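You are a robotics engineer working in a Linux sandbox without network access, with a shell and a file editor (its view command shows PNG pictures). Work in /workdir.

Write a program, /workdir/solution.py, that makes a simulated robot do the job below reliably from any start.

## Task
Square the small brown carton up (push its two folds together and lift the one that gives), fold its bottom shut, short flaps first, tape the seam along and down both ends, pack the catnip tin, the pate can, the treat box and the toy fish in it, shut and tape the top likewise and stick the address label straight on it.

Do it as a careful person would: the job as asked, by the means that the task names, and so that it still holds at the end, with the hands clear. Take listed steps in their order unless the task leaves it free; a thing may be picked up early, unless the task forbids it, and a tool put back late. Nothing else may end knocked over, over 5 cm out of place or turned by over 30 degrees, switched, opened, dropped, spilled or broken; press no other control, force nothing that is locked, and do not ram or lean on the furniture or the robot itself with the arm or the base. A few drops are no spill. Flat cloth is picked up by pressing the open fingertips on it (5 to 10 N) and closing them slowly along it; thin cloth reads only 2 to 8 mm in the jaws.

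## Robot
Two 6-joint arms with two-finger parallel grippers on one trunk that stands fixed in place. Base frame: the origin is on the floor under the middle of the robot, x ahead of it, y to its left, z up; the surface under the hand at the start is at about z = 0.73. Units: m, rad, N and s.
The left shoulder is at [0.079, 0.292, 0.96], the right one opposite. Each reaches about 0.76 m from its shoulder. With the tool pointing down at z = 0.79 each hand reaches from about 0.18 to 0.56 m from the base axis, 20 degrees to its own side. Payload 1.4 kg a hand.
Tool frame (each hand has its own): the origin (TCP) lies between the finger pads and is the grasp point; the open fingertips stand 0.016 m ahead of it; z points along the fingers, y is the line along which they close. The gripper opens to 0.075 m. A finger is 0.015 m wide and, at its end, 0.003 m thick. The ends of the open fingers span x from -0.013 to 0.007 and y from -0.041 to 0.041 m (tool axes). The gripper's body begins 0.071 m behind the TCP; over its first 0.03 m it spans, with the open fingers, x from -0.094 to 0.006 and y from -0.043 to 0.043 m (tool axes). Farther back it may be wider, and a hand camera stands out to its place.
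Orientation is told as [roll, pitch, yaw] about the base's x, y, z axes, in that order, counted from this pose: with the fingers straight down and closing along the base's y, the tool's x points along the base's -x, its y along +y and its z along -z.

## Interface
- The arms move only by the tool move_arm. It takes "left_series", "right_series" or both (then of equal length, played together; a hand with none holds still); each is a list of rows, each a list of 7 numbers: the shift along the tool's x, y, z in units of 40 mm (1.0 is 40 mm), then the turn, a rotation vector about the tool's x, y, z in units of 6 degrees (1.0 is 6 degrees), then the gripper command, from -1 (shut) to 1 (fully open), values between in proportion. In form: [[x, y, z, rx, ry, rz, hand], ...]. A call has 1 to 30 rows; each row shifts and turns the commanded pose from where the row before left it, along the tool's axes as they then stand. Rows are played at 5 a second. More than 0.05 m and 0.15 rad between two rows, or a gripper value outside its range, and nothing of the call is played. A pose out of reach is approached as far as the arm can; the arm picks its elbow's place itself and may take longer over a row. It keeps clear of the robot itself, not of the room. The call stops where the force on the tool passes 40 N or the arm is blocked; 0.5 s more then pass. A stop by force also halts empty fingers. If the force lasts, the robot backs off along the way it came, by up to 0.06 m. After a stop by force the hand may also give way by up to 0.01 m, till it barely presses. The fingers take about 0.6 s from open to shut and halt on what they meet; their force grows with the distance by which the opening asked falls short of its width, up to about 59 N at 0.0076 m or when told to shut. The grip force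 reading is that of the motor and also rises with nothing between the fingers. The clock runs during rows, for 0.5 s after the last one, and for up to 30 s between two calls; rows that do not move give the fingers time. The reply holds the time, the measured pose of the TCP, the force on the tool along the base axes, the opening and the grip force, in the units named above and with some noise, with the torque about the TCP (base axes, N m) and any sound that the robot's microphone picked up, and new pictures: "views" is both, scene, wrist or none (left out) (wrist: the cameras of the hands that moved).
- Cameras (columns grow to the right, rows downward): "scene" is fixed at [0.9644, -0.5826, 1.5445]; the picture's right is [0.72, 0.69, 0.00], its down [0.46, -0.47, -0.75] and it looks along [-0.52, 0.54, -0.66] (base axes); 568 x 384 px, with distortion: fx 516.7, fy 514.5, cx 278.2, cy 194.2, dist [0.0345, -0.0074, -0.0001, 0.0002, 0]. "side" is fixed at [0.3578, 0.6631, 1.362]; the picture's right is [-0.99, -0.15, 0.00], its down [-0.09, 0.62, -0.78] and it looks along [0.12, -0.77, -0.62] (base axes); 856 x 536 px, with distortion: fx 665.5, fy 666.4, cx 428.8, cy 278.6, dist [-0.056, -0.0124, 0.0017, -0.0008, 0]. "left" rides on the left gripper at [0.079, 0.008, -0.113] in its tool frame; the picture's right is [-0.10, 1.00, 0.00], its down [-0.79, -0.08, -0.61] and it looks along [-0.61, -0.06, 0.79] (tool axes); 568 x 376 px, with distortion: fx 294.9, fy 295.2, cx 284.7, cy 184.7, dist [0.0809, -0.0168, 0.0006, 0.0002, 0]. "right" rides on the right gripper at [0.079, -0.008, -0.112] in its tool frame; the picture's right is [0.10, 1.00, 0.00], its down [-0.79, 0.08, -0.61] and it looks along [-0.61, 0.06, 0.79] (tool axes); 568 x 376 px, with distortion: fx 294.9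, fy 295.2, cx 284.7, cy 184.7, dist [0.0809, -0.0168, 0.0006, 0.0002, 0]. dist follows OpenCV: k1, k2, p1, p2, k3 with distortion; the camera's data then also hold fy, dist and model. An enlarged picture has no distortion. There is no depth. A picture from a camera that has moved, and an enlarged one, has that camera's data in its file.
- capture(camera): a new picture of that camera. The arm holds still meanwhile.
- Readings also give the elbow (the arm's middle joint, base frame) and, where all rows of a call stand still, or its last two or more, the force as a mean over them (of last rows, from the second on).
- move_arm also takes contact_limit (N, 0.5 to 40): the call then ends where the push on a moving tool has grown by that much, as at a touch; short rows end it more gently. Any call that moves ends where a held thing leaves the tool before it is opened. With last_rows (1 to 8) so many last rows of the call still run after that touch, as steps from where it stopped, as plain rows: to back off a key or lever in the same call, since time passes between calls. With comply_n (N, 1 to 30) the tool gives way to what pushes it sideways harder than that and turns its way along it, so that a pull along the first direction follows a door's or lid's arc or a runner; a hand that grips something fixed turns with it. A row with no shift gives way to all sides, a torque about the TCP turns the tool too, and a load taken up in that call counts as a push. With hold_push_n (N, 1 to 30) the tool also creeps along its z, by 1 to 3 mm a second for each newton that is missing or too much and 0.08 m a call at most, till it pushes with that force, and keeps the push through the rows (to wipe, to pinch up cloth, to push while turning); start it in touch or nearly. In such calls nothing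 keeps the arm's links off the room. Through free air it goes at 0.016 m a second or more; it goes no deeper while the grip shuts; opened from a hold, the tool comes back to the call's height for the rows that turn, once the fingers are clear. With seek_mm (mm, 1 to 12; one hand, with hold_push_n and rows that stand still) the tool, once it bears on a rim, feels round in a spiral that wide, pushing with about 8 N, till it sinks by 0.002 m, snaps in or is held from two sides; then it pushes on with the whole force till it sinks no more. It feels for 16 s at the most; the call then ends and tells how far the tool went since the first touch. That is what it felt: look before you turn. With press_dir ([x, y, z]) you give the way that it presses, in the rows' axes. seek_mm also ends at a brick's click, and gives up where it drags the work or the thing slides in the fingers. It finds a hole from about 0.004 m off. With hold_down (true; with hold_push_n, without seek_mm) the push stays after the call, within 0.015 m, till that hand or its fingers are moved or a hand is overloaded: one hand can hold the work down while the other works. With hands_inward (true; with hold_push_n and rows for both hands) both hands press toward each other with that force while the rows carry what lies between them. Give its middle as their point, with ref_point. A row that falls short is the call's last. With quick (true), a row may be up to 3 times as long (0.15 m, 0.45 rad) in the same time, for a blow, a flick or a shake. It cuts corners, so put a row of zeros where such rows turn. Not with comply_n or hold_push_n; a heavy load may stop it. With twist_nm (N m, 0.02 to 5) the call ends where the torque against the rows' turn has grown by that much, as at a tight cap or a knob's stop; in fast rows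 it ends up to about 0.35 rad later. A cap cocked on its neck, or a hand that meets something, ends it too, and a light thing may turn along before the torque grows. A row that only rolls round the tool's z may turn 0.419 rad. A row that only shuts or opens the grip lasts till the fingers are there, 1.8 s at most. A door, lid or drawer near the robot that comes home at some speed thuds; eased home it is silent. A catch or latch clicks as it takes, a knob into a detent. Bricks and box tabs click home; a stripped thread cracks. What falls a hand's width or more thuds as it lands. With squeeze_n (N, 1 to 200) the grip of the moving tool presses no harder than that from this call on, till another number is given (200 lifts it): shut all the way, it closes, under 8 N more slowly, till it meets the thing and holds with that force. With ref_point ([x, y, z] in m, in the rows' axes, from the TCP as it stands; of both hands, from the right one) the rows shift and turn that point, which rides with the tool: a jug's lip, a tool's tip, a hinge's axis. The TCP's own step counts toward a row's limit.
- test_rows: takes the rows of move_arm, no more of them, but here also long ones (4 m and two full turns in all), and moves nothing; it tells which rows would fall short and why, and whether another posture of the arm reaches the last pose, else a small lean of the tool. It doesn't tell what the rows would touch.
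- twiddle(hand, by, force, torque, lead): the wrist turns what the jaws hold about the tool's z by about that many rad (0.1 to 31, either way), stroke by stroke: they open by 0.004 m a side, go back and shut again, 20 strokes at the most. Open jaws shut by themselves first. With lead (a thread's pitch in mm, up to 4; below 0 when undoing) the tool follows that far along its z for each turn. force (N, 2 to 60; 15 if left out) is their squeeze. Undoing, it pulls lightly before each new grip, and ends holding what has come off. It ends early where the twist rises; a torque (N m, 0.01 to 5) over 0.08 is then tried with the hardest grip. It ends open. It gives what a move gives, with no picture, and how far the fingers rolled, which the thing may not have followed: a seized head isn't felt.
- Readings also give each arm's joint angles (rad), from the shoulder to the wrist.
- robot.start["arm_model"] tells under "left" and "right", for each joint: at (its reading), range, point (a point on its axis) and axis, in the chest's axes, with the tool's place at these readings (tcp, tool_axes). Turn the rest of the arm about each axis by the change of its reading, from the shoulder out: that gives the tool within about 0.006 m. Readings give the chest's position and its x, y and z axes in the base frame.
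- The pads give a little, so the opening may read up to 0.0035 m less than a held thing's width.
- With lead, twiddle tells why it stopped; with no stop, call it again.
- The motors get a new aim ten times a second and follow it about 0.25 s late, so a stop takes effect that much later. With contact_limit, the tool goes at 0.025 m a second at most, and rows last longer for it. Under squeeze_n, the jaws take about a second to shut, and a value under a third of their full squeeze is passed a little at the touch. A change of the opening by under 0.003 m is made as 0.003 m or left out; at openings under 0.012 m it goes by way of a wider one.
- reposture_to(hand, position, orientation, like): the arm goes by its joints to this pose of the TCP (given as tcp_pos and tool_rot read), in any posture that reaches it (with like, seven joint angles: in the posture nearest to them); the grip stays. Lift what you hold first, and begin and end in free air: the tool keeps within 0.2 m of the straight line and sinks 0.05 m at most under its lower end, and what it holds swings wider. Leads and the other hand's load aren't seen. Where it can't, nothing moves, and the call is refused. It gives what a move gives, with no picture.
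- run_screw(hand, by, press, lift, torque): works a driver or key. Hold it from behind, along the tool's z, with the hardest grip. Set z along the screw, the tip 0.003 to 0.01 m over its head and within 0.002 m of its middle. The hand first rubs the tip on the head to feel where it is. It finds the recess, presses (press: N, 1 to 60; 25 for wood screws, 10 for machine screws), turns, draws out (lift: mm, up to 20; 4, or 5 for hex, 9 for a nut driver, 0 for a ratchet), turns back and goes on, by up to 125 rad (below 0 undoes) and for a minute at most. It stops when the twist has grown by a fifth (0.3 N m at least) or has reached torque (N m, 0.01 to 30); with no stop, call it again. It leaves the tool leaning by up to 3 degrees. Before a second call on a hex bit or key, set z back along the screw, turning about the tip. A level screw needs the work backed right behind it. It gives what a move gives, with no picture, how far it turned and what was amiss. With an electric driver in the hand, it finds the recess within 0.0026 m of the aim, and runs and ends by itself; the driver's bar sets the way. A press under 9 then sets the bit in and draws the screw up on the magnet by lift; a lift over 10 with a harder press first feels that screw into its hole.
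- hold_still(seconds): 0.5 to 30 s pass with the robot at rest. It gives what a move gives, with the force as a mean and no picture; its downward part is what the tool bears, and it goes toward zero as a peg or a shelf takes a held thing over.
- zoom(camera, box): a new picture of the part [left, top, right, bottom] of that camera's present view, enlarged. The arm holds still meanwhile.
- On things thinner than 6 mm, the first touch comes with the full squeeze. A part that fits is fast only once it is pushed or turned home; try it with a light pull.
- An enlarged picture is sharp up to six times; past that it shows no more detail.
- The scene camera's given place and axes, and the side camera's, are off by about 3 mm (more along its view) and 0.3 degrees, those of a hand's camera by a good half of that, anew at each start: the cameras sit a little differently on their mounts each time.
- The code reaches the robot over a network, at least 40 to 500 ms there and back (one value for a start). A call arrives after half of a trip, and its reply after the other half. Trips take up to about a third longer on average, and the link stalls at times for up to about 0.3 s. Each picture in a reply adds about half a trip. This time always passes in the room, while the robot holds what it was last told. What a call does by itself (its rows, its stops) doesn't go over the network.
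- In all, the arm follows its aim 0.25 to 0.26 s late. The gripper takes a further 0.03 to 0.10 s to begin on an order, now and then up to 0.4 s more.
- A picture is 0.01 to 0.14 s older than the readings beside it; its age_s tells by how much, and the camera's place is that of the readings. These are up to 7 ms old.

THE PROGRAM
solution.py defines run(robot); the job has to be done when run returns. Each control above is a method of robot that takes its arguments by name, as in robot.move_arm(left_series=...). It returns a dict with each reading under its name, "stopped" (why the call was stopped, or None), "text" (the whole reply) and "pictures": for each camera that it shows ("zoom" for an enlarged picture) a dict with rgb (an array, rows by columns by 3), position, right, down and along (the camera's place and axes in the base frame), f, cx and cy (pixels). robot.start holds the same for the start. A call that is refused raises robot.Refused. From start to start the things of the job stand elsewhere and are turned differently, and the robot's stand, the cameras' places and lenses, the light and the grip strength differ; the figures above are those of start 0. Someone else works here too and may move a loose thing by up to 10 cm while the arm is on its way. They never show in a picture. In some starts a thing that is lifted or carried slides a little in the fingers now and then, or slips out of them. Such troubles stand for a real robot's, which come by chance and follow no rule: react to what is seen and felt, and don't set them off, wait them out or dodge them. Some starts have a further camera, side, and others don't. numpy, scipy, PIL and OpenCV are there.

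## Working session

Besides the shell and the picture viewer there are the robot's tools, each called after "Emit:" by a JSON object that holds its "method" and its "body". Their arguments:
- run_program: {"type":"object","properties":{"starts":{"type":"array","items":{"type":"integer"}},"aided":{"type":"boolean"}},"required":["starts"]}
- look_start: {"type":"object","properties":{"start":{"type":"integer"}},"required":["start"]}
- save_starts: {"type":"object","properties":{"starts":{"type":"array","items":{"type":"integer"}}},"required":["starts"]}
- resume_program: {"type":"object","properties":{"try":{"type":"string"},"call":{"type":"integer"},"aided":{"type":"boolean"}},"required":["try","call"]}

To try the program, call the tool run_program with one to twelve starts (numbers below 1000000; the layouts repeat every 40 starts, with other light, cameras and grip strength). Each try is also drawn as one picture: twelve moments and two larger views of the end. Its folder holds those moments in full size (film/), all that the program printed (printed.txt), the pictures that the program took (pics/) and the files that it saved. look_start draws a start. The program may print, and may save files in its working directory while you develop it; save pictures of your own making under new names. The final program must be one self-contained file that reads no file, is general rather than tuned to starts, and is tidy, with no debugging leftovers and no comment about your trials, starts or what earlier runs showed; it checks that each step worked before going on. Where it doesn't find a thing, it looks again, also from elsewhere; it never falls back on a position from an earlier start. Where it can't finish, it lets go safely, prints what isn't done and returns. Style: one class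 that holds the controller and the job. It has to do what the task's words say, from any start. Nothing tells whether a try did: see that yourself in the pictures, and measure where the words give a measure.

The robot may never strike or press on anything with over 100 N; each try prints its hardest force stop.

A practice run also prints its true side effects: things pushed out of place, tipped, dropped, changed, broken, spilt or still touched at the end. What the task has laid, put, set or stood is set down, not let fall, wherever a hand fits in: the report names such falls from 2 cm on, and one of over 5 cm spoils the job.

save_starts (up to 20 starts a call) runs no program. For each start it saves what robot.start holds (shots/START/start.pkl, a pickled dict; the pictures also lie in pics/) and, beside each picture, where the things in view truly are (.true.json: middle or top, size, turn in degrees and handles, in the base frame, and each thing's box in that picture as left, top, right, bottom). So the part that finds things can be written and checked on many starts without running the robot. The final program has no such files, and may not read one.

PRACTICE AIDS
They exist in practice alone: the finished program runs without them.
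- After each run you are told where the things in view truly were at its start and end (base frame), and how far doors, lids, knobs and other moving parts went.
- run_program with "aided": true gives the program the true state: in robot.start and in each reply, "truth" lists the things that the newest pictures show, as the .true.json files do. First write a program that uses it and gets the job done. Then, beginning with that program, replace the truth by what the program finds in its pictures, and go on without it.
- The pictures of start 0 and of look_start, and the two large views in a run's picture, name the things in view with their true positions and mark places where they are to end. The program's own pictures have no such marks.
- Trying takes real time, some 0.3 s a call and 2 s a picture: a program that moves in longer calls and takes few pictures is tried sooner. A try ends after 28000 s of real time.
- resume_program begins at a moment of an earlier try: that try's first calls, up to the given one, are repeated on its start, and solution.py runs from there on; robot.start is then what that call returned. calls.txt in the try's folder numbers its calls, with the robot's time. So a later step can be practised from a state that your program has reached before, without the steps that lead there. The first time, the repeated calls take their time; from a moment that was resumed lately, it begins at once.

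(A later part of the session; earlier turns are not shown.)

```bash
cd /workdir && wc -l src/*.py dev/*.py && cat src/90_job.py && cat dev/f1.py
```

```text
   121 src/00_head.py
   289 src/10_geometry.py
    68 src/15_bodies.py
   102 src/20_pictures.py
   231 src/25_matching.py
   166 src/50_control.py
   112 src/55_planning.py
    67 src/60_looking.py
   140 src/65_seeing.py
   196 src/70_goods.py
   524 src/75_carton.py
   146 src/80_tape.py
   100 src/85_label.py
    33 src/90_job.py
    19 dev/a1.py
    18 dev/a2.py
    24 dev/a3.py
    26 dev/a4.py
    32 dev/a5.py
    29 dev/a6.py
    24 dev/a7.py
    11 dev/a8.py
     6 dev/a9.py
    43 dev/design.py
   185 dev/devlib.py
    19 dev/draw.py
    37 dev/e1.py
     9 dev/e10.py
    20 dev/e11.py
    13 dev/e12.py
    15 dev/e13.py
    14 dev/e14.py
    15 dev/e15.py
     6 dev/e16.py
    15 dev/e17.py
    11 dev/e18.py
    13 dev/e19.py
    47 dev/e1b.py
    38 dev/e2.py
    11 dev/e20.py
     8 dev/e21.py
    21 dev/e22.py
     7 dev/e23.py
     8 dev/e24.py
    19 dev/e25.py
    16 dev/e26.py
    23 dev/e3.py
    24 dev/e4.py
    35 dev/e5.py
    23 dev/e6.py
    22 dev/e7.py
    13 dev/e8.py
    18 dev/e9.py
    12 dev/f1.py
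    12 dev/g1.py
    11 dev/ov.py
    19 dev/search1.py
    14 dev/search2.py
    30 dev/search3.py
    43 dev/search4.py
    30 dev/search5.py
    29 dev/search6.py
    26 dev/search7.py
    17 dev/search8.py
   156 dev/steps.py
    15 dev/t1.py
  3646 total

    # ------------------------------------------------------------ the job

    def back_off(self, park=True):
        """Take the hands off what they press or pinch, set down what they carry and park them."""
        working = [h for h in HANDS if h in self.push or CARTON in self.solids
                   and ball_gaps(self.balls(h), stacked(self.solids[CARTON])).min() < 0.004]
        self.push.clear()
        if working:
            self.opening.update({h: max(self.opening[h], 0.03) for h in working})
            self.move(0.08, **{h: [self.here(h)] * 3 + [shifted(self.here(h) @ pose(-0.045 * Z), 0.02 * Z)] for h in working})
        for hand in sorted(HANDS, key=lambda h: h in self.carried):
            if hand in self.carried and self.carried[hand][0] != LABEL:
                self.put_down(hand, self.things[self.carried[hand][0]])
            if park:
                self.park(hand)
        while self.mislaid:
            name = self.mislaid.pop()
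            self.find(name, self.things[name][:3, 3])

    def achieve(self, done, act, tries=4, park=True):
        """Act until a check shows that a step is done."""
        complaint = "repeated tries had no effect"
        for _ in range(tries):
            if done():
                return
            for action in (act, lambda: self.back_off(park)):
                try:
                    action()
                except (Trouble, self.robot.Refused) as trouble:
                    complaint = str(trouble)
                    self.troubled(complaint)  #dev
        require(done(), complaint)
STEPS='survey clear_mat square_up stand_up fold_short_flaps turn_gun fold_long_flaps tape_end turn_over pack fold_short_flaps fold_long_flaps tape_end gun_back stick_label'.split()
Dev.gun_back=lambda s:(s.lay_gun(s.gun_home),s.park(LEFT))
def experiment(s):
    import time; t0=time.time()
    s.watch=(); s.step=getattr(s,'step',0)
    while s.step<min(len(STEPS),LAST):
        n=STEPS[s.step]
        if n=='turn_over': s.end='top'; s.carton_seen=not MOCK
        if MOCK: print(n)
        getattr(s,n)(); s.step+=1; s.mark('%d'%s.step); s.note('DONE',n,'real %.0f cpu %.0f'%(time.time()-t0,time.process_time()))
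    s.watch=('address label','','red tape gun'); s.snap('done',s.things[CARTON][:3,3],.4)
LAST=99
```

```bash
cd /workdir && cat src/75_carton.py
```

```text
    # ------------------------------------------------------------ places for the carton

    def spots(self, near):
        spots = itertools.product(np.arange(max(0.28, self.front + 0.07), 0.55, 0.02), np.arange(-0.14, 0.29, 0.02))
        return sorted(spots, key=lambda spot: np.linalg.norm(np.subtract(spot, near)))

    def room_gauge(self, begin, shear):
        """A function that rates the room round the carton at the end of a way from `begin`; -1 if the way is not free."""
        edges = np.pad(probes(carton_looks(np.eye(4), shear, self.flaps), 0.03)[0], ((0, 0), (0, 1)))
        others = self.boxes("table", CARTON, *filter(self.is_packed, SIZE))

        def gap(K):
            return ball_gaps(placed(K, edges), others).min()

        needed = min(gap(begin), 0.012) - 0.002
        return lambda *way: gap(way[-1]) / EASY_GAP if all(gap(K) > needed for K in way[::-1]) else -1

    def next_stop(self, target, room, detours=True):
        """The end of the first straight leg of a free way that takes the carton to `target`, if there is one."""
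        def is_free(*stops):
            return all(room(blend(A, B, part)) > -1 for part in (1, 0.5, 0.25, 0.75, 0.125, 0.375, 0.625, 0.875)
                       for A, B in zip((K, *stops), stops))

        K = self.things[CARTON]
        spots = self.spots((K + target)[:2, 3] / 2) if detours else []
        turns = [[pose((*spot, K[2, 3]), T[:3, :3]) for T in (K, target)] for spot in spots]
        ways = [[], *([T] for turn in turns for T in turn), *turns]
        return next(((way + [target])[0] for way in ways if is_free(*way, target)), None)

    def bring_carton(self, rate, near, yaws):
        """See to it that the carton is at a place that `rate` likes."""
        self.see_carton()
        flat = self.shear < HALF_OPEN
        K = self.things[CARTON] if flat else self.carton_frame(heading(yaws[0]))
        room = self.room_gauge(K, self.shear)

        def at(spot, yaw):
            return pose((*spot, K[2, 3]), rot((yaw - yaw_of(K)) * Z) @ K[:3, :3])

        def rating(K, least=-np.inf):
            return room(K) if room(K) <= least else min(room(K), rate(K, least))

        def rate_place(least, detours, spot, yaw):
            worth = rating(at(spot, yaw), max(least, 0) + 0.3 * detours) - 0.3 * detours
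            return worth if worth > max(least, 0) and self.next_stop(at(spot, yaw), room, detours) is not None else -1

        top, (_, *place) = self.best(rate_place, (False, True), self.spots(near), yaws, enough=0.7)
        self.note("pick", "place", round(top, 2), _, vec(*place[0]), round(place[1], 2), "now", round(rating(K), 2))  #dev
        require(max(top, rating(K)) > 0, "there is no place for the carton where the arms can work on it")

        def is_there():
            self.see_carton()
            K = self.things[CARTON]
            distance, angle = apart(K, at(*place))
            return angle < 0.3 and K[0, 3] > self.front + 0.05 and (rating(K) > min(top, 0.8) / 2 or distance + angle / 5 < 0.012)

        def carry():
            stop = self.next_stop(at(*place), self.room_gauge(self.things[CARTON], self.shear))
            require(stop is not None, "the carton's way is blocked")
            return self.drag_flat(stop) if flat else self.shift_carton(stop)

        self.achieve(is_there, carry, tries=9)

    # ------------------------------------------------------------ squaring the carton up

    def squaring_plan(self, K, least=-np.inf):
        """How easily the folds of the carton at K are pushed together, and how far each hand is skewed for it."""
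        boxes, ease, skews = self.boxes(CARTON), 1, {}
        self.opening = dict(FOLD_OPENING)
        for hand in HANDS:
            def rate(least, skew):
                T = fold_pose(K, self.shear, hand, self.shear, skew)
                last = fold_pose(K, self.shear, hand, 1.83, skew)
                return self.ease(hand, [shifted(T, -0.015 * SIGN[hand] * K[:3, 0]), last, shifted(last, 0.02 * Z)], boxes, least=least)

            if ease > least:
                rating, (skews[hand],) = self.best(rate, SIGN[hand] * vec(0, 0.35, 0.6, -0.3), enough=0.6)
                ease = min(ease, rating)
        return ease, skews

    def squaring_ease(self, K, least):
        ease = min((K[0, 3] - 0.18 * abs(K[0, 0]) - self.front - 0.04) / EASY_GAP, self.squaring_plan(K, least)[0])
        for slid in (0, 0.04):
            squared = level(*K[:2, 3], MAT, yaw_of(K)) @ pose(slid * X) @ stance_pose(ON_LONG_WALL, 1.4, self.flaps)
            ease = ease if ease <= least else min(ease, 1.5 * self.tipping_plan(squared, 1.4, least / 1.5)[0])
        return ease

    def drag_flat(self, target):
        """Press on the flat carton and slide it as far toward `target` as the room and one hold allow."""
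        K, boxes = self.things[CARTON], self.boxes(CARTON)
        centre, turn = K[:3, 3], wrap(yaw_of(target) - yaw_of(K))
        self.opening = {h: 0.05 for h in HANDS}
        room = self.room_gauge(K, self.shear)

        def moved(by, angle, part=1):
            return pose(centre + part * by, rot(part * angle * Z)) @ pose(-centre)

        def hold(hand, spot, motion):
            outward = unit((spot - (0.06, 0.3 * SIGN[hand], 0)) * (1, 1, 0))
            poses = [tool(np.r_[spot[:2], MAT + 0.01], tilt * outward - Z, np.cross(Z, outward)) for tilt in (0, 0.25, 0.5)]
            ease, (T,) = self.best(lambda least, T: self.ease(hand, [T, motion @ T], boxes, least=least), poses, enough=0.3)
            on_table = min(spot[0], apply(motion, spot)[0]) > self.front + 0.01
            return {hand: T} if ease > 0.15 and on_table else {}

        def holds(by, angle):
            if room(*(moved(by, angle, part) @ K for part in np.arange(1, 9) / 8)) == -1:
                return {}
            for skew in (0, -0.4, 0.4):
                arm = heading(SQUARE + skew - angle / 2)
                arm *= 0.13 if abs(arm @ K[:3, 2]) < 0.7 else 0.105
                both = {**hold(LEFT, centre + arm, moved(by, angle)), **hold(RIGHT, centre - arm, moved(by, angle))}
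                if len(both) == 2 and min(gap_between(*(self.balls(h, self.posture(h, moved(by, angle, part) @ T)) for h, T in both.items()))
                                          for part in (0, 1)) > 0.005:
                    return both
            return {} if angle else hold(LEFT, centre, moved(by, 0)) or hold(RIGHT, centre, moved(by, 0))

        whole = (target - K)[:3, 3]
        steps = [(part * whole, part * turn) for part in vec(1, 0.6, 0.3) * 0.8 / max(0.8, abs(turn))]
        for by, angle in steps + [(np.r_[spot - centre[:2], 0], 0) for spot in self.spots((0.36, 0))]:
            poses = holds(by, angle)
            if poses:
                break
        self.note("pick", "drag", list(poses), centre, by, np.degrees([turn, angle]))  #dev
        require(poses, "the flat carton cannot be slid into place")
        for hand, T in poses.items():
            self.reach(hand, shifted(T, (0.025 + WIDTH * np.sin(self.shear)) * Z))
        self.move(0.04, **poses)
        motion = moved(by, angle)
        self.push = {h: (2 * unit((motion @ T - T)[:3, 3] - 1e-6 * Z) - 5 * Z, TIP * Z) for h, T in poses.items()}
        self.move(0.06, **{h: [moved(by, angle, part) @ T for part in (0, 0.25, 0.5, 0.75, 1)] for h, T in poses.items()})
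        self.remember(CARTON, motion @ K)

    def push_folds(self):
        """Push the two folds together, lift the one that gives, and take it well past square as card springs back."""
        if self.shear < HALF_OPEN:
            self.bring_carton(self.squaring_ease, *SQUARING_PLACE)
        K, first = self.things[CARTON] @ pose(0.007 * X), self.shear
        skews, inward = self.squaring_plan(K)[1], {h: SIGN[h] * K[:3, 0] for h in HANDS}

        def at(shear, back=0.0, up=0.0):
            return {h: shifted(fold_pose(K, first, h, shear, skews[h]), up * Z - back * inward[h]) for h in HANDS}

        def press(force, shear, down=0.0):
            slope = np.arctan2(WIDTH * np.sin(shear), LENGTH + WIDTH * np.cos(shear))
            force = min(force, 6) if first > 0.1 else force
            self.push = {LEFT: (force * np.cos(slope) * inward[LEFT] - (1.5 * (shear < 0.6) + force / 8) * Z, TIP * Z),
                         RIGHT: (force * (np.cos(slope) * inward[RIGHT] - np.sin(slope) * Z) - down * Z, TIP * Z)}

        def check(limit):
            require(max(np.linalg.norm(self.lag(h)) for h in HANDS) < limit, "a fold has slipped off the fingertips")

        def landing(back, up):
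            return {LEFT: at(first, back, max(up, 0.001))[LEFT], RIGHT: at(first, 0, up)[RIGHT]}

        for hand, T in landing(0.018, 0.04).items():
            self.reach(hand, T)
        self.move(**landing(0.018, 0.008))
        self.settle(*HANDS)
        press(0, first, 1.5)
        low = -0.001 - 0.006 * (first > 0.1)
        self.move(0.03, **landing(0.016, low))
        self.push[LEFT] = 2 * inward[LEFT] - Z, TIP * Z
        self.move(0.02, **landing(0, low))
        for force in np.unique(np.minimum((4, 7, 12, 18), np.interp(first, *FOLD_FORCE))):
            press(force, first, 1.5 * (force < 7))
            self.stay(*HANDS, rows=2)
            if force == 7:
                self.move(0.03, right=at(first, 0, 0.015)[RIGHT])
            check(0.025 + 0.02 * (first > 0.1))
        self.shear = 1.4
        self.remember(CARTON, pose(np.r_[K[:2, 3], MAT + WIDTH / 2 + BOARD], K[:3, :3]))
        for shear, force in zip(*FOLD_FORCE):
            if shear > first + 0.05:
                press(force, shear)
                lift = np.interp(shear, (0.6, 1.1), (0, 0.004)) + max(0, self.lag(LEFT) @ inward[LEFT]) / 2
                self.move(0.05, left=at(shear, up=lift)[LEFT], right=at(shear)[RIGHT])
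                check(0.04)

        def lean(shear, force):
            self.push = {RIGHT: (force * unit(0.35 * inward[RIGHT] - Z), TIP * Z)}
            self.move(0.05, right=at(shear)[RIGHT])

        lean(1.83, 5)
        self.move(left=at(1.83, 0.04, 0.03)[LEFT])
        self.turn_joints(left=self.goal[LEFT] + vec(0.35, -0.4, 0, 0, 0, 0))
        lean(2.1, 4)
        lean(2.32, 4)
        self.robot.hold_still(seconds=SETTING)
        for shear, force in ((2.06, 2), (1.8, 1), (1.54, 0), (1.22, 0)):
            lean(shear, force)
        self.move(right=at(1.22, 0.03, 0.03)[RIGHT])

    def square_up(self):
        self.achieve(lambda: self.see_carton() and self.shear > 1.25, self.push_folds, tries=6)

    # ------------------------------------------------------------ turning and moving the carton

    def tipping_plan(self, K, shear, least=-np.inf):
        """How easily the lying carton at K is lifted by its uppermost flap; the hand, its way, and where the carton lands."""
        panels, ahead, axis = carton_panels(K, shear, self.flaps), -K[:3, 2], np.cross(K[:3, 2], Z)
        wall, half = max(panels[:4], key=lambda panel: panel[0][2, 3])
        hinge = wall @ pose(half[2] * Z)
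        foot = np.r_[(K[:3, 3] + np.max((box_corners(panels) - K[:3, 3]) @ ahead) * ahead)[:2], MAT]
        angles, room, boxes = np.linspace(0.12, SQUARE, 9), self.room_gauge(K, shear), self.boxes(CARTON)

        def motions(spot, sliding):
            slide = vec(*spot, MAT) - (K[2, 3] - MAT) * ahead - foot
            return [pose(foot + part * slide + 0.012 * np.sin(np.pi * part) * Z, rot(angle * axis)) @ pose(-foot)
                    for angle, part in zip(angles, np.clip((angles - 0.12) / sliding, 0, 1))]

        def plan(motion, first, last, skew, flip):
            grasp = tool(vec(-0.04 * skew, 0, 0.038), skew * X - Z, flip * Y)
            way = [M @ hinge @ pose(R=rot((angle - np.clip(angle + 0.3, first, last)) * X)) @ grasp for M, angle in zip(motion, angles)]
            entry = shifted(way[0], apply(hinge, vec(-0.04 * skew, 0, 0.024)) - apply(way[0], TIP * Z))
            return [entry @ pose(-0.07 * Z), entry] + way + [way[-1] @ pose(-0.05 * Z)]

        spots = [spot for spot in self.spots((0.41, np.clip(K[1, 3], -0.03, 0.12))) if spot[0] > self.front + 0.085]
        every = (motions(spot, sliding) for sliding in (1.1, 0.5) for spot in spots)
        free = list(itertools.islice((motion for motion in every if room(*(M @ K for M in motion)) > 1.2), 0, 25, 8))
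        if not free:
            return -1, None, None, None
        self.opening = {h: 0.07 for h in HANDS}
        ease, (*picks, hand) = self.best(lambda floor, *p: self.ease(p[-1], plan(*p[:-1]), boxes, least=max(least, floor)), free,
                                         (0.6, 0.75), (1.35, 1.2), (0.45, -0.45, 0, 0.8, -0.8), (1, -1), HANDS, enough=0.5)
        return ease, hand, plan(*picks), picks[0][-1] @ K

    def tip_up(self):
        """Pinch the uppermost flap of the lying carton and lift it until the carton stands on its other end."""
        K = self.things[CARTON]
        ease, hand, way, standing = self.tipping_plan(K, self.shear)
        self.note("pick", "tip up", round(ease, 2), hand, ease > 0 and standing[:2, 3])  #dev
        require(ease > 0, "no arm can tip the carton up")
        self.reach(hand, shifted(way[0], -0.02 * Z))
        self.move(0.08, **{hand: way[1]})
        self.opening[hand] = 0.01
        self.move(0.05, **{hand: way[2]})
        self.pinch(hand)
        self.snap("pinch", K[:3, 3] + .05 * Z, .6, ("scene",))  #dev
        self.remember(CARTON, standing)
        self.move(0.08, **{hand: way[3:-3]})
        self.snap("mid", K[:3, 3] + .05 * Z, .6, ("scene",))  #dev
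        self.move(0.04, **{hand: way[-3:-1]})
        self.snap("up", K[:3, 3] + .05 * Z, .6, ("scene",)); self.err("up", hand)  #dev
        self.grip(**{hand: 0.03})
        self.move(**{hand: way[-1]})

    def pinch(self, *hands):
        self.grip(FLAP_SQUEEZE, **{h: 0.0 for h in hands})
        require(min(map(self.jaws, hands)) > 0.0012, "the flap is not between the fingers")

    def roll_over(self):
        """Clamp the upturned carton near an upper corner, lift it till it hangs and lay it on its far short wall."""
        K = self.carton_frame(X)
        ahead, across, height = K[:3, 0], np.cross(Z, K[:3, 0]), 2 * LONG_HINGE + FLAP + BOARD / 2
        foot = np.r_[(K[:3, 3] + (LENGTH / 2 + BOARD) * ahead)[:2], MAT]
        radius = (height - 0.025) * Z - (LENGTH - 0.018) * ahead
        upright = np.arctan2(-radius @ ahead, radius[2])
        stages = [(0, 0, 0.045, 0.015), (0, 0, 0, 0.01), *((upright * part, 0.6 * part, 0, 0) for part in np.arange(6) / 5),
                  (upright, 0.7, 0.008, 0), (upright, 1, 0.008, 0),
                  *((angle, 1, 0, 0) for angle in np.linspace(upright + 0.1, SQUARE, 5)),
                  (SQUARE, 1, 0, 0.012), (SQUARE, 1, 0.045, 0.015)]

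        def motion(spot, angle, part, up):
            slide = vec(*spot, MAT) - height / 2 * ahead - foot
            return pose(foot + part * slide + up * Z, rot(angle * across)) @ pose(-foot)

        def plan(hand, spot, tilt, swing, lean):
            corner = foot + radius + SIGN[hand] * (WIDTH / 2 + BOARD) * across
            return [pad_on(hand, apply(motion(spot, angle, part, up), corner + SIGN[hand] * out * across), across, tilt,
                           lean - swing * min(1, angle / upright), FULL_OPENING) for angle, part, up, out in stages]

        def rate(least, spot):
            ease = room(*(motion(spot, *stage[:3]) @ K for stage in stages[1:-1])) / 2
            self.opening = {h: FULL_OPENING for h in HANDS}
            for hand in HANDS if ease > least else ():
                rating, styles[hand, spot] = self.best(
                    lambda floor, *p: self.ease(hand, plan(hand, spot, *p), boxes, least=max(least, floor)),
                    (0.75, 0.85), (0.6, 0.3, 0), (0.5, 0.7, 0.2, 0.9), enough=0.5)
                ease = min(ease, rating)
            return ease if ease <= least else min(ease, self.tipping_plan(motion(spot, SQUARE, 1, 0) @ K, SQUARE, least)[0])

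        room, boxes, styles = self.room_gauge(K, self.shear), self.boxes(CARTON), {}
        ease, (spot,) = self.best(rate, [s for s in self.spots((0.45, 0.03)) if s[0] > self.front + 0.09], enough=0.4)
        self.note("pick", "roll over", round(ease, 2), vec(*spot), [styles.get((h, spot)) for h in HANDS])  #dev
        require(ease > 0, "there is no room to turn the carton over")
        self.opening, ways = {h: FULL_OPENING for h in HANDS}, {h: plan(h, spot, *styles[h, spot]) for h in HANDS}
        for hand in HANDS:
            self.reach(hand, ways[hand][0])
        self.move(0.08, **{h: way[1] for h, way in ways.items()})
        self.settle(*HANDS, tries=2)
        self.push = {h: (-5 * SIGN[h] * across, vec(0, SIGN[h] * FULL_OPENING / 2, TIP)) for h in HANDS}
        self.move(0.03, **{h: way[2] for h, way in ways.items()})
        self.err("clamp", *HANDS)  #dev
        self.move(0.06, **{h: way[3:8] for h, way in ways.items()})
        self.snap("hang", K[:3, 3] + .05 * Z, .7, ("scene",)); self.err("hang", *HANDS)  #dev
        require((self.lag(LEFT) - self.lag(RIGHT)) @ across < 0.02, "the carton has slipped from the hands")
        self.remember(CARTON, motion(spot, SQUARE, 1, 0) @ K)
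        self.move(0.06, **{h: way[8:-2] for h, way in ways.items()})
        self.push.clear()
        self.move(0.06, **{h: way[-2:] for h, way in ways.items()})

    def stand_up(self):
        """Bring the end that is to be worked on to the top."""
        self.achieve(lambda: self.see_carton() and self.things[CARTON][2, 2] > 0.5,
                     lambda: self.roll_over() if self.things[CARTON][2, 2] < -0.5 else self.tip_up(), tries=6)

    def turn_over(self):
        self.shear, self.flaps = np.pi - self.shear, self.flaps[::-1, [2, 1, 0, 3]]
        self.remember(CARTON, self.things[CARTON] @ pose(R=rot(np.pi * X)))
        self.stand_up()

    def carton_frame(self, toward):
        """The carton's pose, with its length counted in the direction nearer to `toward`."""
        if self.things[CARTON][:3, 0] @ toward < 0:
            self.flaps = np.roll(self.flaps, 2, axis=1)
            self.remember(CARTON, self.things[CARTON] @ level(0, 0, 0, np.pi))
        return self.things[CARTON]

    def shift_carton(self, target):
        """Lift the open carton by a long flap and take it as far toward `target` as one grip allows."""
        K = self.things[CARTON]
        packed = list(filter(self.is_packed, SIZE))

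        def plan(part, skew, hand, index, flip):
            grasp = inverse(K) @ self.solids[CARTON][index][0] @ tool(0.005 * Z, skew * X - Z, flip * Y)
            way = [blend(K, target, step) @ grasp for step in np.linspace(0, part, 5)]
            return [way[0] @ pose(-0.05 * Z), way[0], *(shifted(T, 0.006 * Z) for T in way), way[-1], way[-1] @ pose(-0.05 * Z)]

        self.opening = {h: 0.036 for h in HANDS}
        boxes = self.boxes(CARTON)
        ease, picks = self.best(lambda least, *p: self.ease(p[2], plan(*p), boxes, least=least),
                                (1, 0.6, 0.3), (0, 0.3, -0.3, 0.6, -0.6, 1, -1), HANDS, (4, 6), (1, -1), enough=0.3)
        self.note("pick", "shift", round(ease, 2), picks)  #dev
        require(ease > 0, "no arm can move the carton")
        hand, way, motion = picks[2], plan(*picks), blend(K, target, picks[0]) @ inverse(K)
        self.reach(hand, way[0])
        self.move(**{hand: way[1]})
        self.pinch(hand)
        for name in [CARTON] + packed:
            self.remember(name, motion @ self.things[name])
        self.move(0.06, **{hand: way[2:-1]})
        self.grip(**{hand: 0.036})
        self.move(**{hand: way[-1]})

    # ------------------------------------------------------------ folding the flaps

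    def hinges(self, K, pair):
        """The way from the right hand's flap of a pair to the left hand's, and the middle of each one's hinge."""
        across = K[:3, 1 - pair] * np.sign(K[1, 1 - pair])
        half, height = ((WIDTH, LONG_HINGE), (LENGTH, SHORT_HINGE))[pair]
        return across, {h: K[:3, 3] + SIGN[h] * (half + BOARD) / 2 * across + height * Z for h in HANDS}

    def flap_of(self, K, hand, pair):
        across, walls = SIGN[hand] * self.hinges(K, pair)[0], carton_panels(K, self.shear, self.flaps)
        return max((pair, pair + 2), key=lambda index: walls[index][0][:3, 3] @ across)

    def straddling_plan(self, K, hand, pair, angles, least=-np.inf):
        """How easily a hand straddles its flap of a pair and takes it through these angles, and its poses from above on."""
        index, boxes = self.flap_of(K, hand, pair), self.boxes(CARTON, *SIZE)
        flaps = [carton_panels(K, self.shear, np.full((2, 4), angle))[4 + index][0] for angle in (self.flaps[0, index], *angles)]

        def plan(flip, skew):
            way = [flap @ tool(0.005 * Z, flip * SIGN[hand] * skew * X - Z, flip * SIGN[hand] * Y) for flap in flaps]
            return [way[0] @ pose(-0.055 * Z)] + way

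        self.opening[hand] = 0.06
        ease, picks = self.best(lambda floor, *p: self.ease(hand, plan(*p), boxes, least=max(least, floor)),
                                (1,), (0.15, 0.35, -0.1, 0.6, -0.35, 0.85, -0.6), enough=0.6)
        return ease, plan(*picks)

    def straddle_flap(self, hand, pair, angles=()):
        ease, (above, *way) = self.straddling_plan(self.things[CARTON], hand, pair, angles)
        self.note("pick", "straddle", hand, round(ease, 2))  #dev
        require(ease > 0, f"the {hand} arm cannot reach its flap")
        self.reach(hand, above)
        self.move(0.08, **{hand: way[:2]})
        return way[1:]

    def spread_pair(self, pair):
        """Bend two opposite flaps outward and hold them till their creases have set."""
        ways = {h: self.straddle_flap(h, pair, SPREADING) for h in HANDS}
        self.pinch(*HANDS)
        self.flaps[0, pair::2] = -0.55
        self.move(0.06, **{h: way[1:] for h, way in ways.items()})
        self.robot.hold_still(seconds=SETTING)
        self.snap("spread", self.things[CARTON][:3, 3] + .05 * Z, .6, ("scene",)); self.err("spread", *HANDS)  #dev
        self.move(0.08, **{h: way[2:0:-1] for h, way in ways.items()})
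        self.grip(left=0.036, right=0.036)
        self.move(**{h: way[1] @ pose(-0.055 * Z) for h, way in ways.items()})
        self.remember(CARTON, self.things[CARTON])

    def fold_pair(self, pair):
        """Fold two opposite flaps in, each with the outer finger of open jaws, and hold them till their creases have set.

        The carton is held by the second flap while the first is folded, and then by the first. If it is still
        askew, both short flaps go in at once, which squares it.
        """
        across, hinge = self.hinges(self.things[CARTON], pair)
        angle = {h: self.flaps[0, self.flap_of(self.things[CARTON], h, pair)] for h in HANDS}
        end, narrow, weight, tilts = ((SQUARE, 0.02, 6, (0.75, 0.85, 0.95)), (1.7, 0.05, 4, (0.35, 0.45)))[pair]

        def normal(hand, a):
            return SIGN[hand] * across * np.cos(a) + Z * np.sin(a)

        def at(hand, a, tilt, lean, gap=0.002):
            point = hinge[hand] + 0.046 * normal(hand, a + SQUARE) + gap * normal(hand, a)
            return pad_on(hand, point, across, np.interp(a, (-0.6, 0, 0.5, 1.3), (0.7, 0.35, 0.35, tilt)), lean, self.opening[hand])

        def above(hand, a, *style):
            return shifted(at(hand, a, *style, 0.015), 0.04 * normal(hand, min(a, 0) + SQUARE))

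        def pad(hand):
            return vec(-0.002, SIGN[hand] * self.opening[hand] / 2, TIP)

        def astride(hand, _, lean):
            return [pad_on(hand, hinge[hand] + out * normal(hand, 0) + up * Z, across, 0.45, lean, 0.045)
                    for out, up in ((0.018, 0.05), (0.008, 0.004), (0.004, -0.018))]

        def fold(*hands, holder=None):
            self.move(0.08, **{h: at(h, angle[h], *style[h], 0.006) for h in hands})
            for step in range(18):
                aim = {h: min(angle[h] + 0.35, min(map(angle.get, hands)) + 0.56, end) for h in hands}
                for hand in hands:
                    self.opening[hand] = np.interp(angle[hand], (0.9, 1.25), (0.06, narrow))
                    self.push[hand] = -min(3.5 + step, 7 if angle[hand] > 0.7 else 12) * normal(hand, angle[hand] + 0.15), pad(hand)
                poses = {h: at(h, aim[h], *style[h]) if h in hands else self.aim(h) for h in HANDS}
                if holder:
                    lag, force = self.lag(holder), self.push[OTHER[holder]][0]
                    self.push[holder] = -force @ across * across - weight * Z * (holder == first), TIP * Z
                self.move(0.05, **poses)
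                for hand in HANDS:
                    hinge[hand] += (lag - self.lag(holder)) @ across * across if holder else 0
                for hand in hands:
                    arm = apply(self.here(hand), pad(hand)) - hinge[hand]
                    angle[hand] = np.arctan2(-arm @ normal(hand, 0), arm[2]) + 0.035
                log.append("/".join("%.0f" % np.degrees(angle[h]) for h in hands))  #dev
                if min(aim.values()) == end and min(map(angle.get, hands)) > end - 0.23:
                    self.note("fold", *log); log.clear()  #dev
                    return
            self.note("fold", *log)  #dev
            raise Trouble("a flap does not give")

        def plan(hand, *style):
            return [above(hand, angle[hand], *style), at(hand, end, *style, 0.012)] + astride(hand, *style)[2:] * (hand == first)

        log = []  #dev
        second, first = sorted(HANDS, key=angle.get)
        self.opening = {h: narrow for h in HANDS}
        style = {h: self.pick(h, lambda *p: plan(h, *p), tilts, (0.15, 0.25, 0.35, 0, 0.55, 0.7),
                              but=(CARTON,), also=self.solids[CARTON][4:8:2] * (pair == SHORT), enough=0.6) for h in HANDS}
        self.opening = {h: 0.06 for h in HANDS}
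        self.reach(first, above(first, angle[first], *style[first]))
        together = angle[second] > 0.3 or pair == SHORT and abs(self.shear - SQUARE) > 0.09
        if together:
            self.reach(second, above(second, angle[second], *style[second]))
            fold(*HANDS)
        else:
            self.straddle_flap(second, pair)
            self.pinch(second)
            fold(first, holder=second)
            self.push, self.opening[first] = {first: (-Z, TIP * Z)}, 0.045
            self.move(0.06, **{first: astride(first, *style[first])[1:]})
            self.snap("fold1", self.things[CARTON][:3, 3] + .05 * Z, .6, ("scene",)); self.err("astride", first)  #dev
            self.grip(**{second: 0.06})
            fold(second, holder=first)
        self.robot.hold_still(seconds=SETTING)
        self.snap("fold2", self.things[CARTON][:3, 3] + .05 * Z, .6, ("scene",))  #dev
        self.push.clear()
        held = {} if together else {first: astride(first, *style[first])}
        self.move(0.06, **{h: held[h][2] if h in held else at(h, 1.15, *style[h]) for h in HANDS})
        self.opening = {h: 0.045 for h in HANDS}
        self.move(0.06, **{h: held[h][1::-1] if h in held else [at(h, 0.7, *style[h]), above(h, 0.4, *style[h])] for h in HANDS})
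        self.shear, self.flaps[0, pair::2] = SQUARE, SPRING_BACK * (end - 0.1)
        self.remember(CARTON, self.things[CARTON])

    def crease_pose(self, K, hand, opening, up, lean=0.3, tilt=0.1):
        across, hinge = self.hinges(K, SHORT)
        return pad_on(hand, hinge[hand] + 0.0028 * SIGN[hand] * across + up * Z, across, tilt, lean, opening)

    def crease(self):
        """Squeeze each short flap against its wall, so that it stays down while the long flaps are folded over it."""
        K, depth = self.things[CARTON], 0.022
        self.opening = {h: 0.05 for h in HANDS}
        style = {h: self.pick(h, lambda *p: [self.crease_pose(K, h, 0.04, up, *p) for up in (0.05, -depth)],
                              (0.3, 0.4, 0.2), (0.1, 0.2, 0.3), but=(CARTON,), enough=0.5) for h in HANDS}

        def at(opening, up):
            return {h: self.crease_pose(K, h, opening, up, *style[h]) for h in HANDS}

        for hand, T in at(0.04, 0.05).items():
            self.reach(hand, T)
        self.settle(*HANDS, tries=2)
        self.push = {h: (-4 * Z, TIP * Z) for h in HANDS}
        self.move(0.05, **at(0.042, -depth))
        self.flaps[0, SHORT::2] = 1.64
        for opening in (0.036, 0.025, 0.0133):
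            self.opening = {h: opening for h in HANDS}
            self.send({h: [self.solve(h, T)] * 2 for h, T in at(opening, -depth).items()}, squeeze_n=30)
        self.robot.hold_still(seconds=SETTING)
        self.snap("crease", K[:3, 3], .5, ("scene",)); self.err("crease", *HANDS)  #dev
        self.push.clear()
        self.opening = {h: 0.045 for h in HANDS}
        self.move(0.06, **at(0.035, -depth / 2))
        self.move(0.08, **at(0.035, 0.03))
        self.remember(CARTON, K)

    def creasing_ease(self, K, least):
        boxes = self.boxes(CARTON, *SIZE)
        return min(self.ease(h, [self.crease_pose(K, h, 0.04, up) for up in (0.05, -0.022)], boxes, least=least) for h in HANDS)

    def fold_short_flaps(self):
        def fold():
            self.bring_carton(self.creasing_ease, *CREASING_PLACE)
            return self.fold_pair(SHORT) if self.flaps[0, SHORT::2].min() < 0.75 else self.crease()

        self.achieve(lambda: self.see_carton() and self.flaps[0, SHORT::2].min() > 1.5, fold, tries=6)

    def fold_long_flaps(self):
        def fold():
            self.bring_carton(self.taping_ease, *TAPING_PLACE)
            self.fold_pair(LONG)

        self.achieve(lambda: self.see_carton() and self.flaps[0, LONG::2].min() > 0.7, fold)
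```

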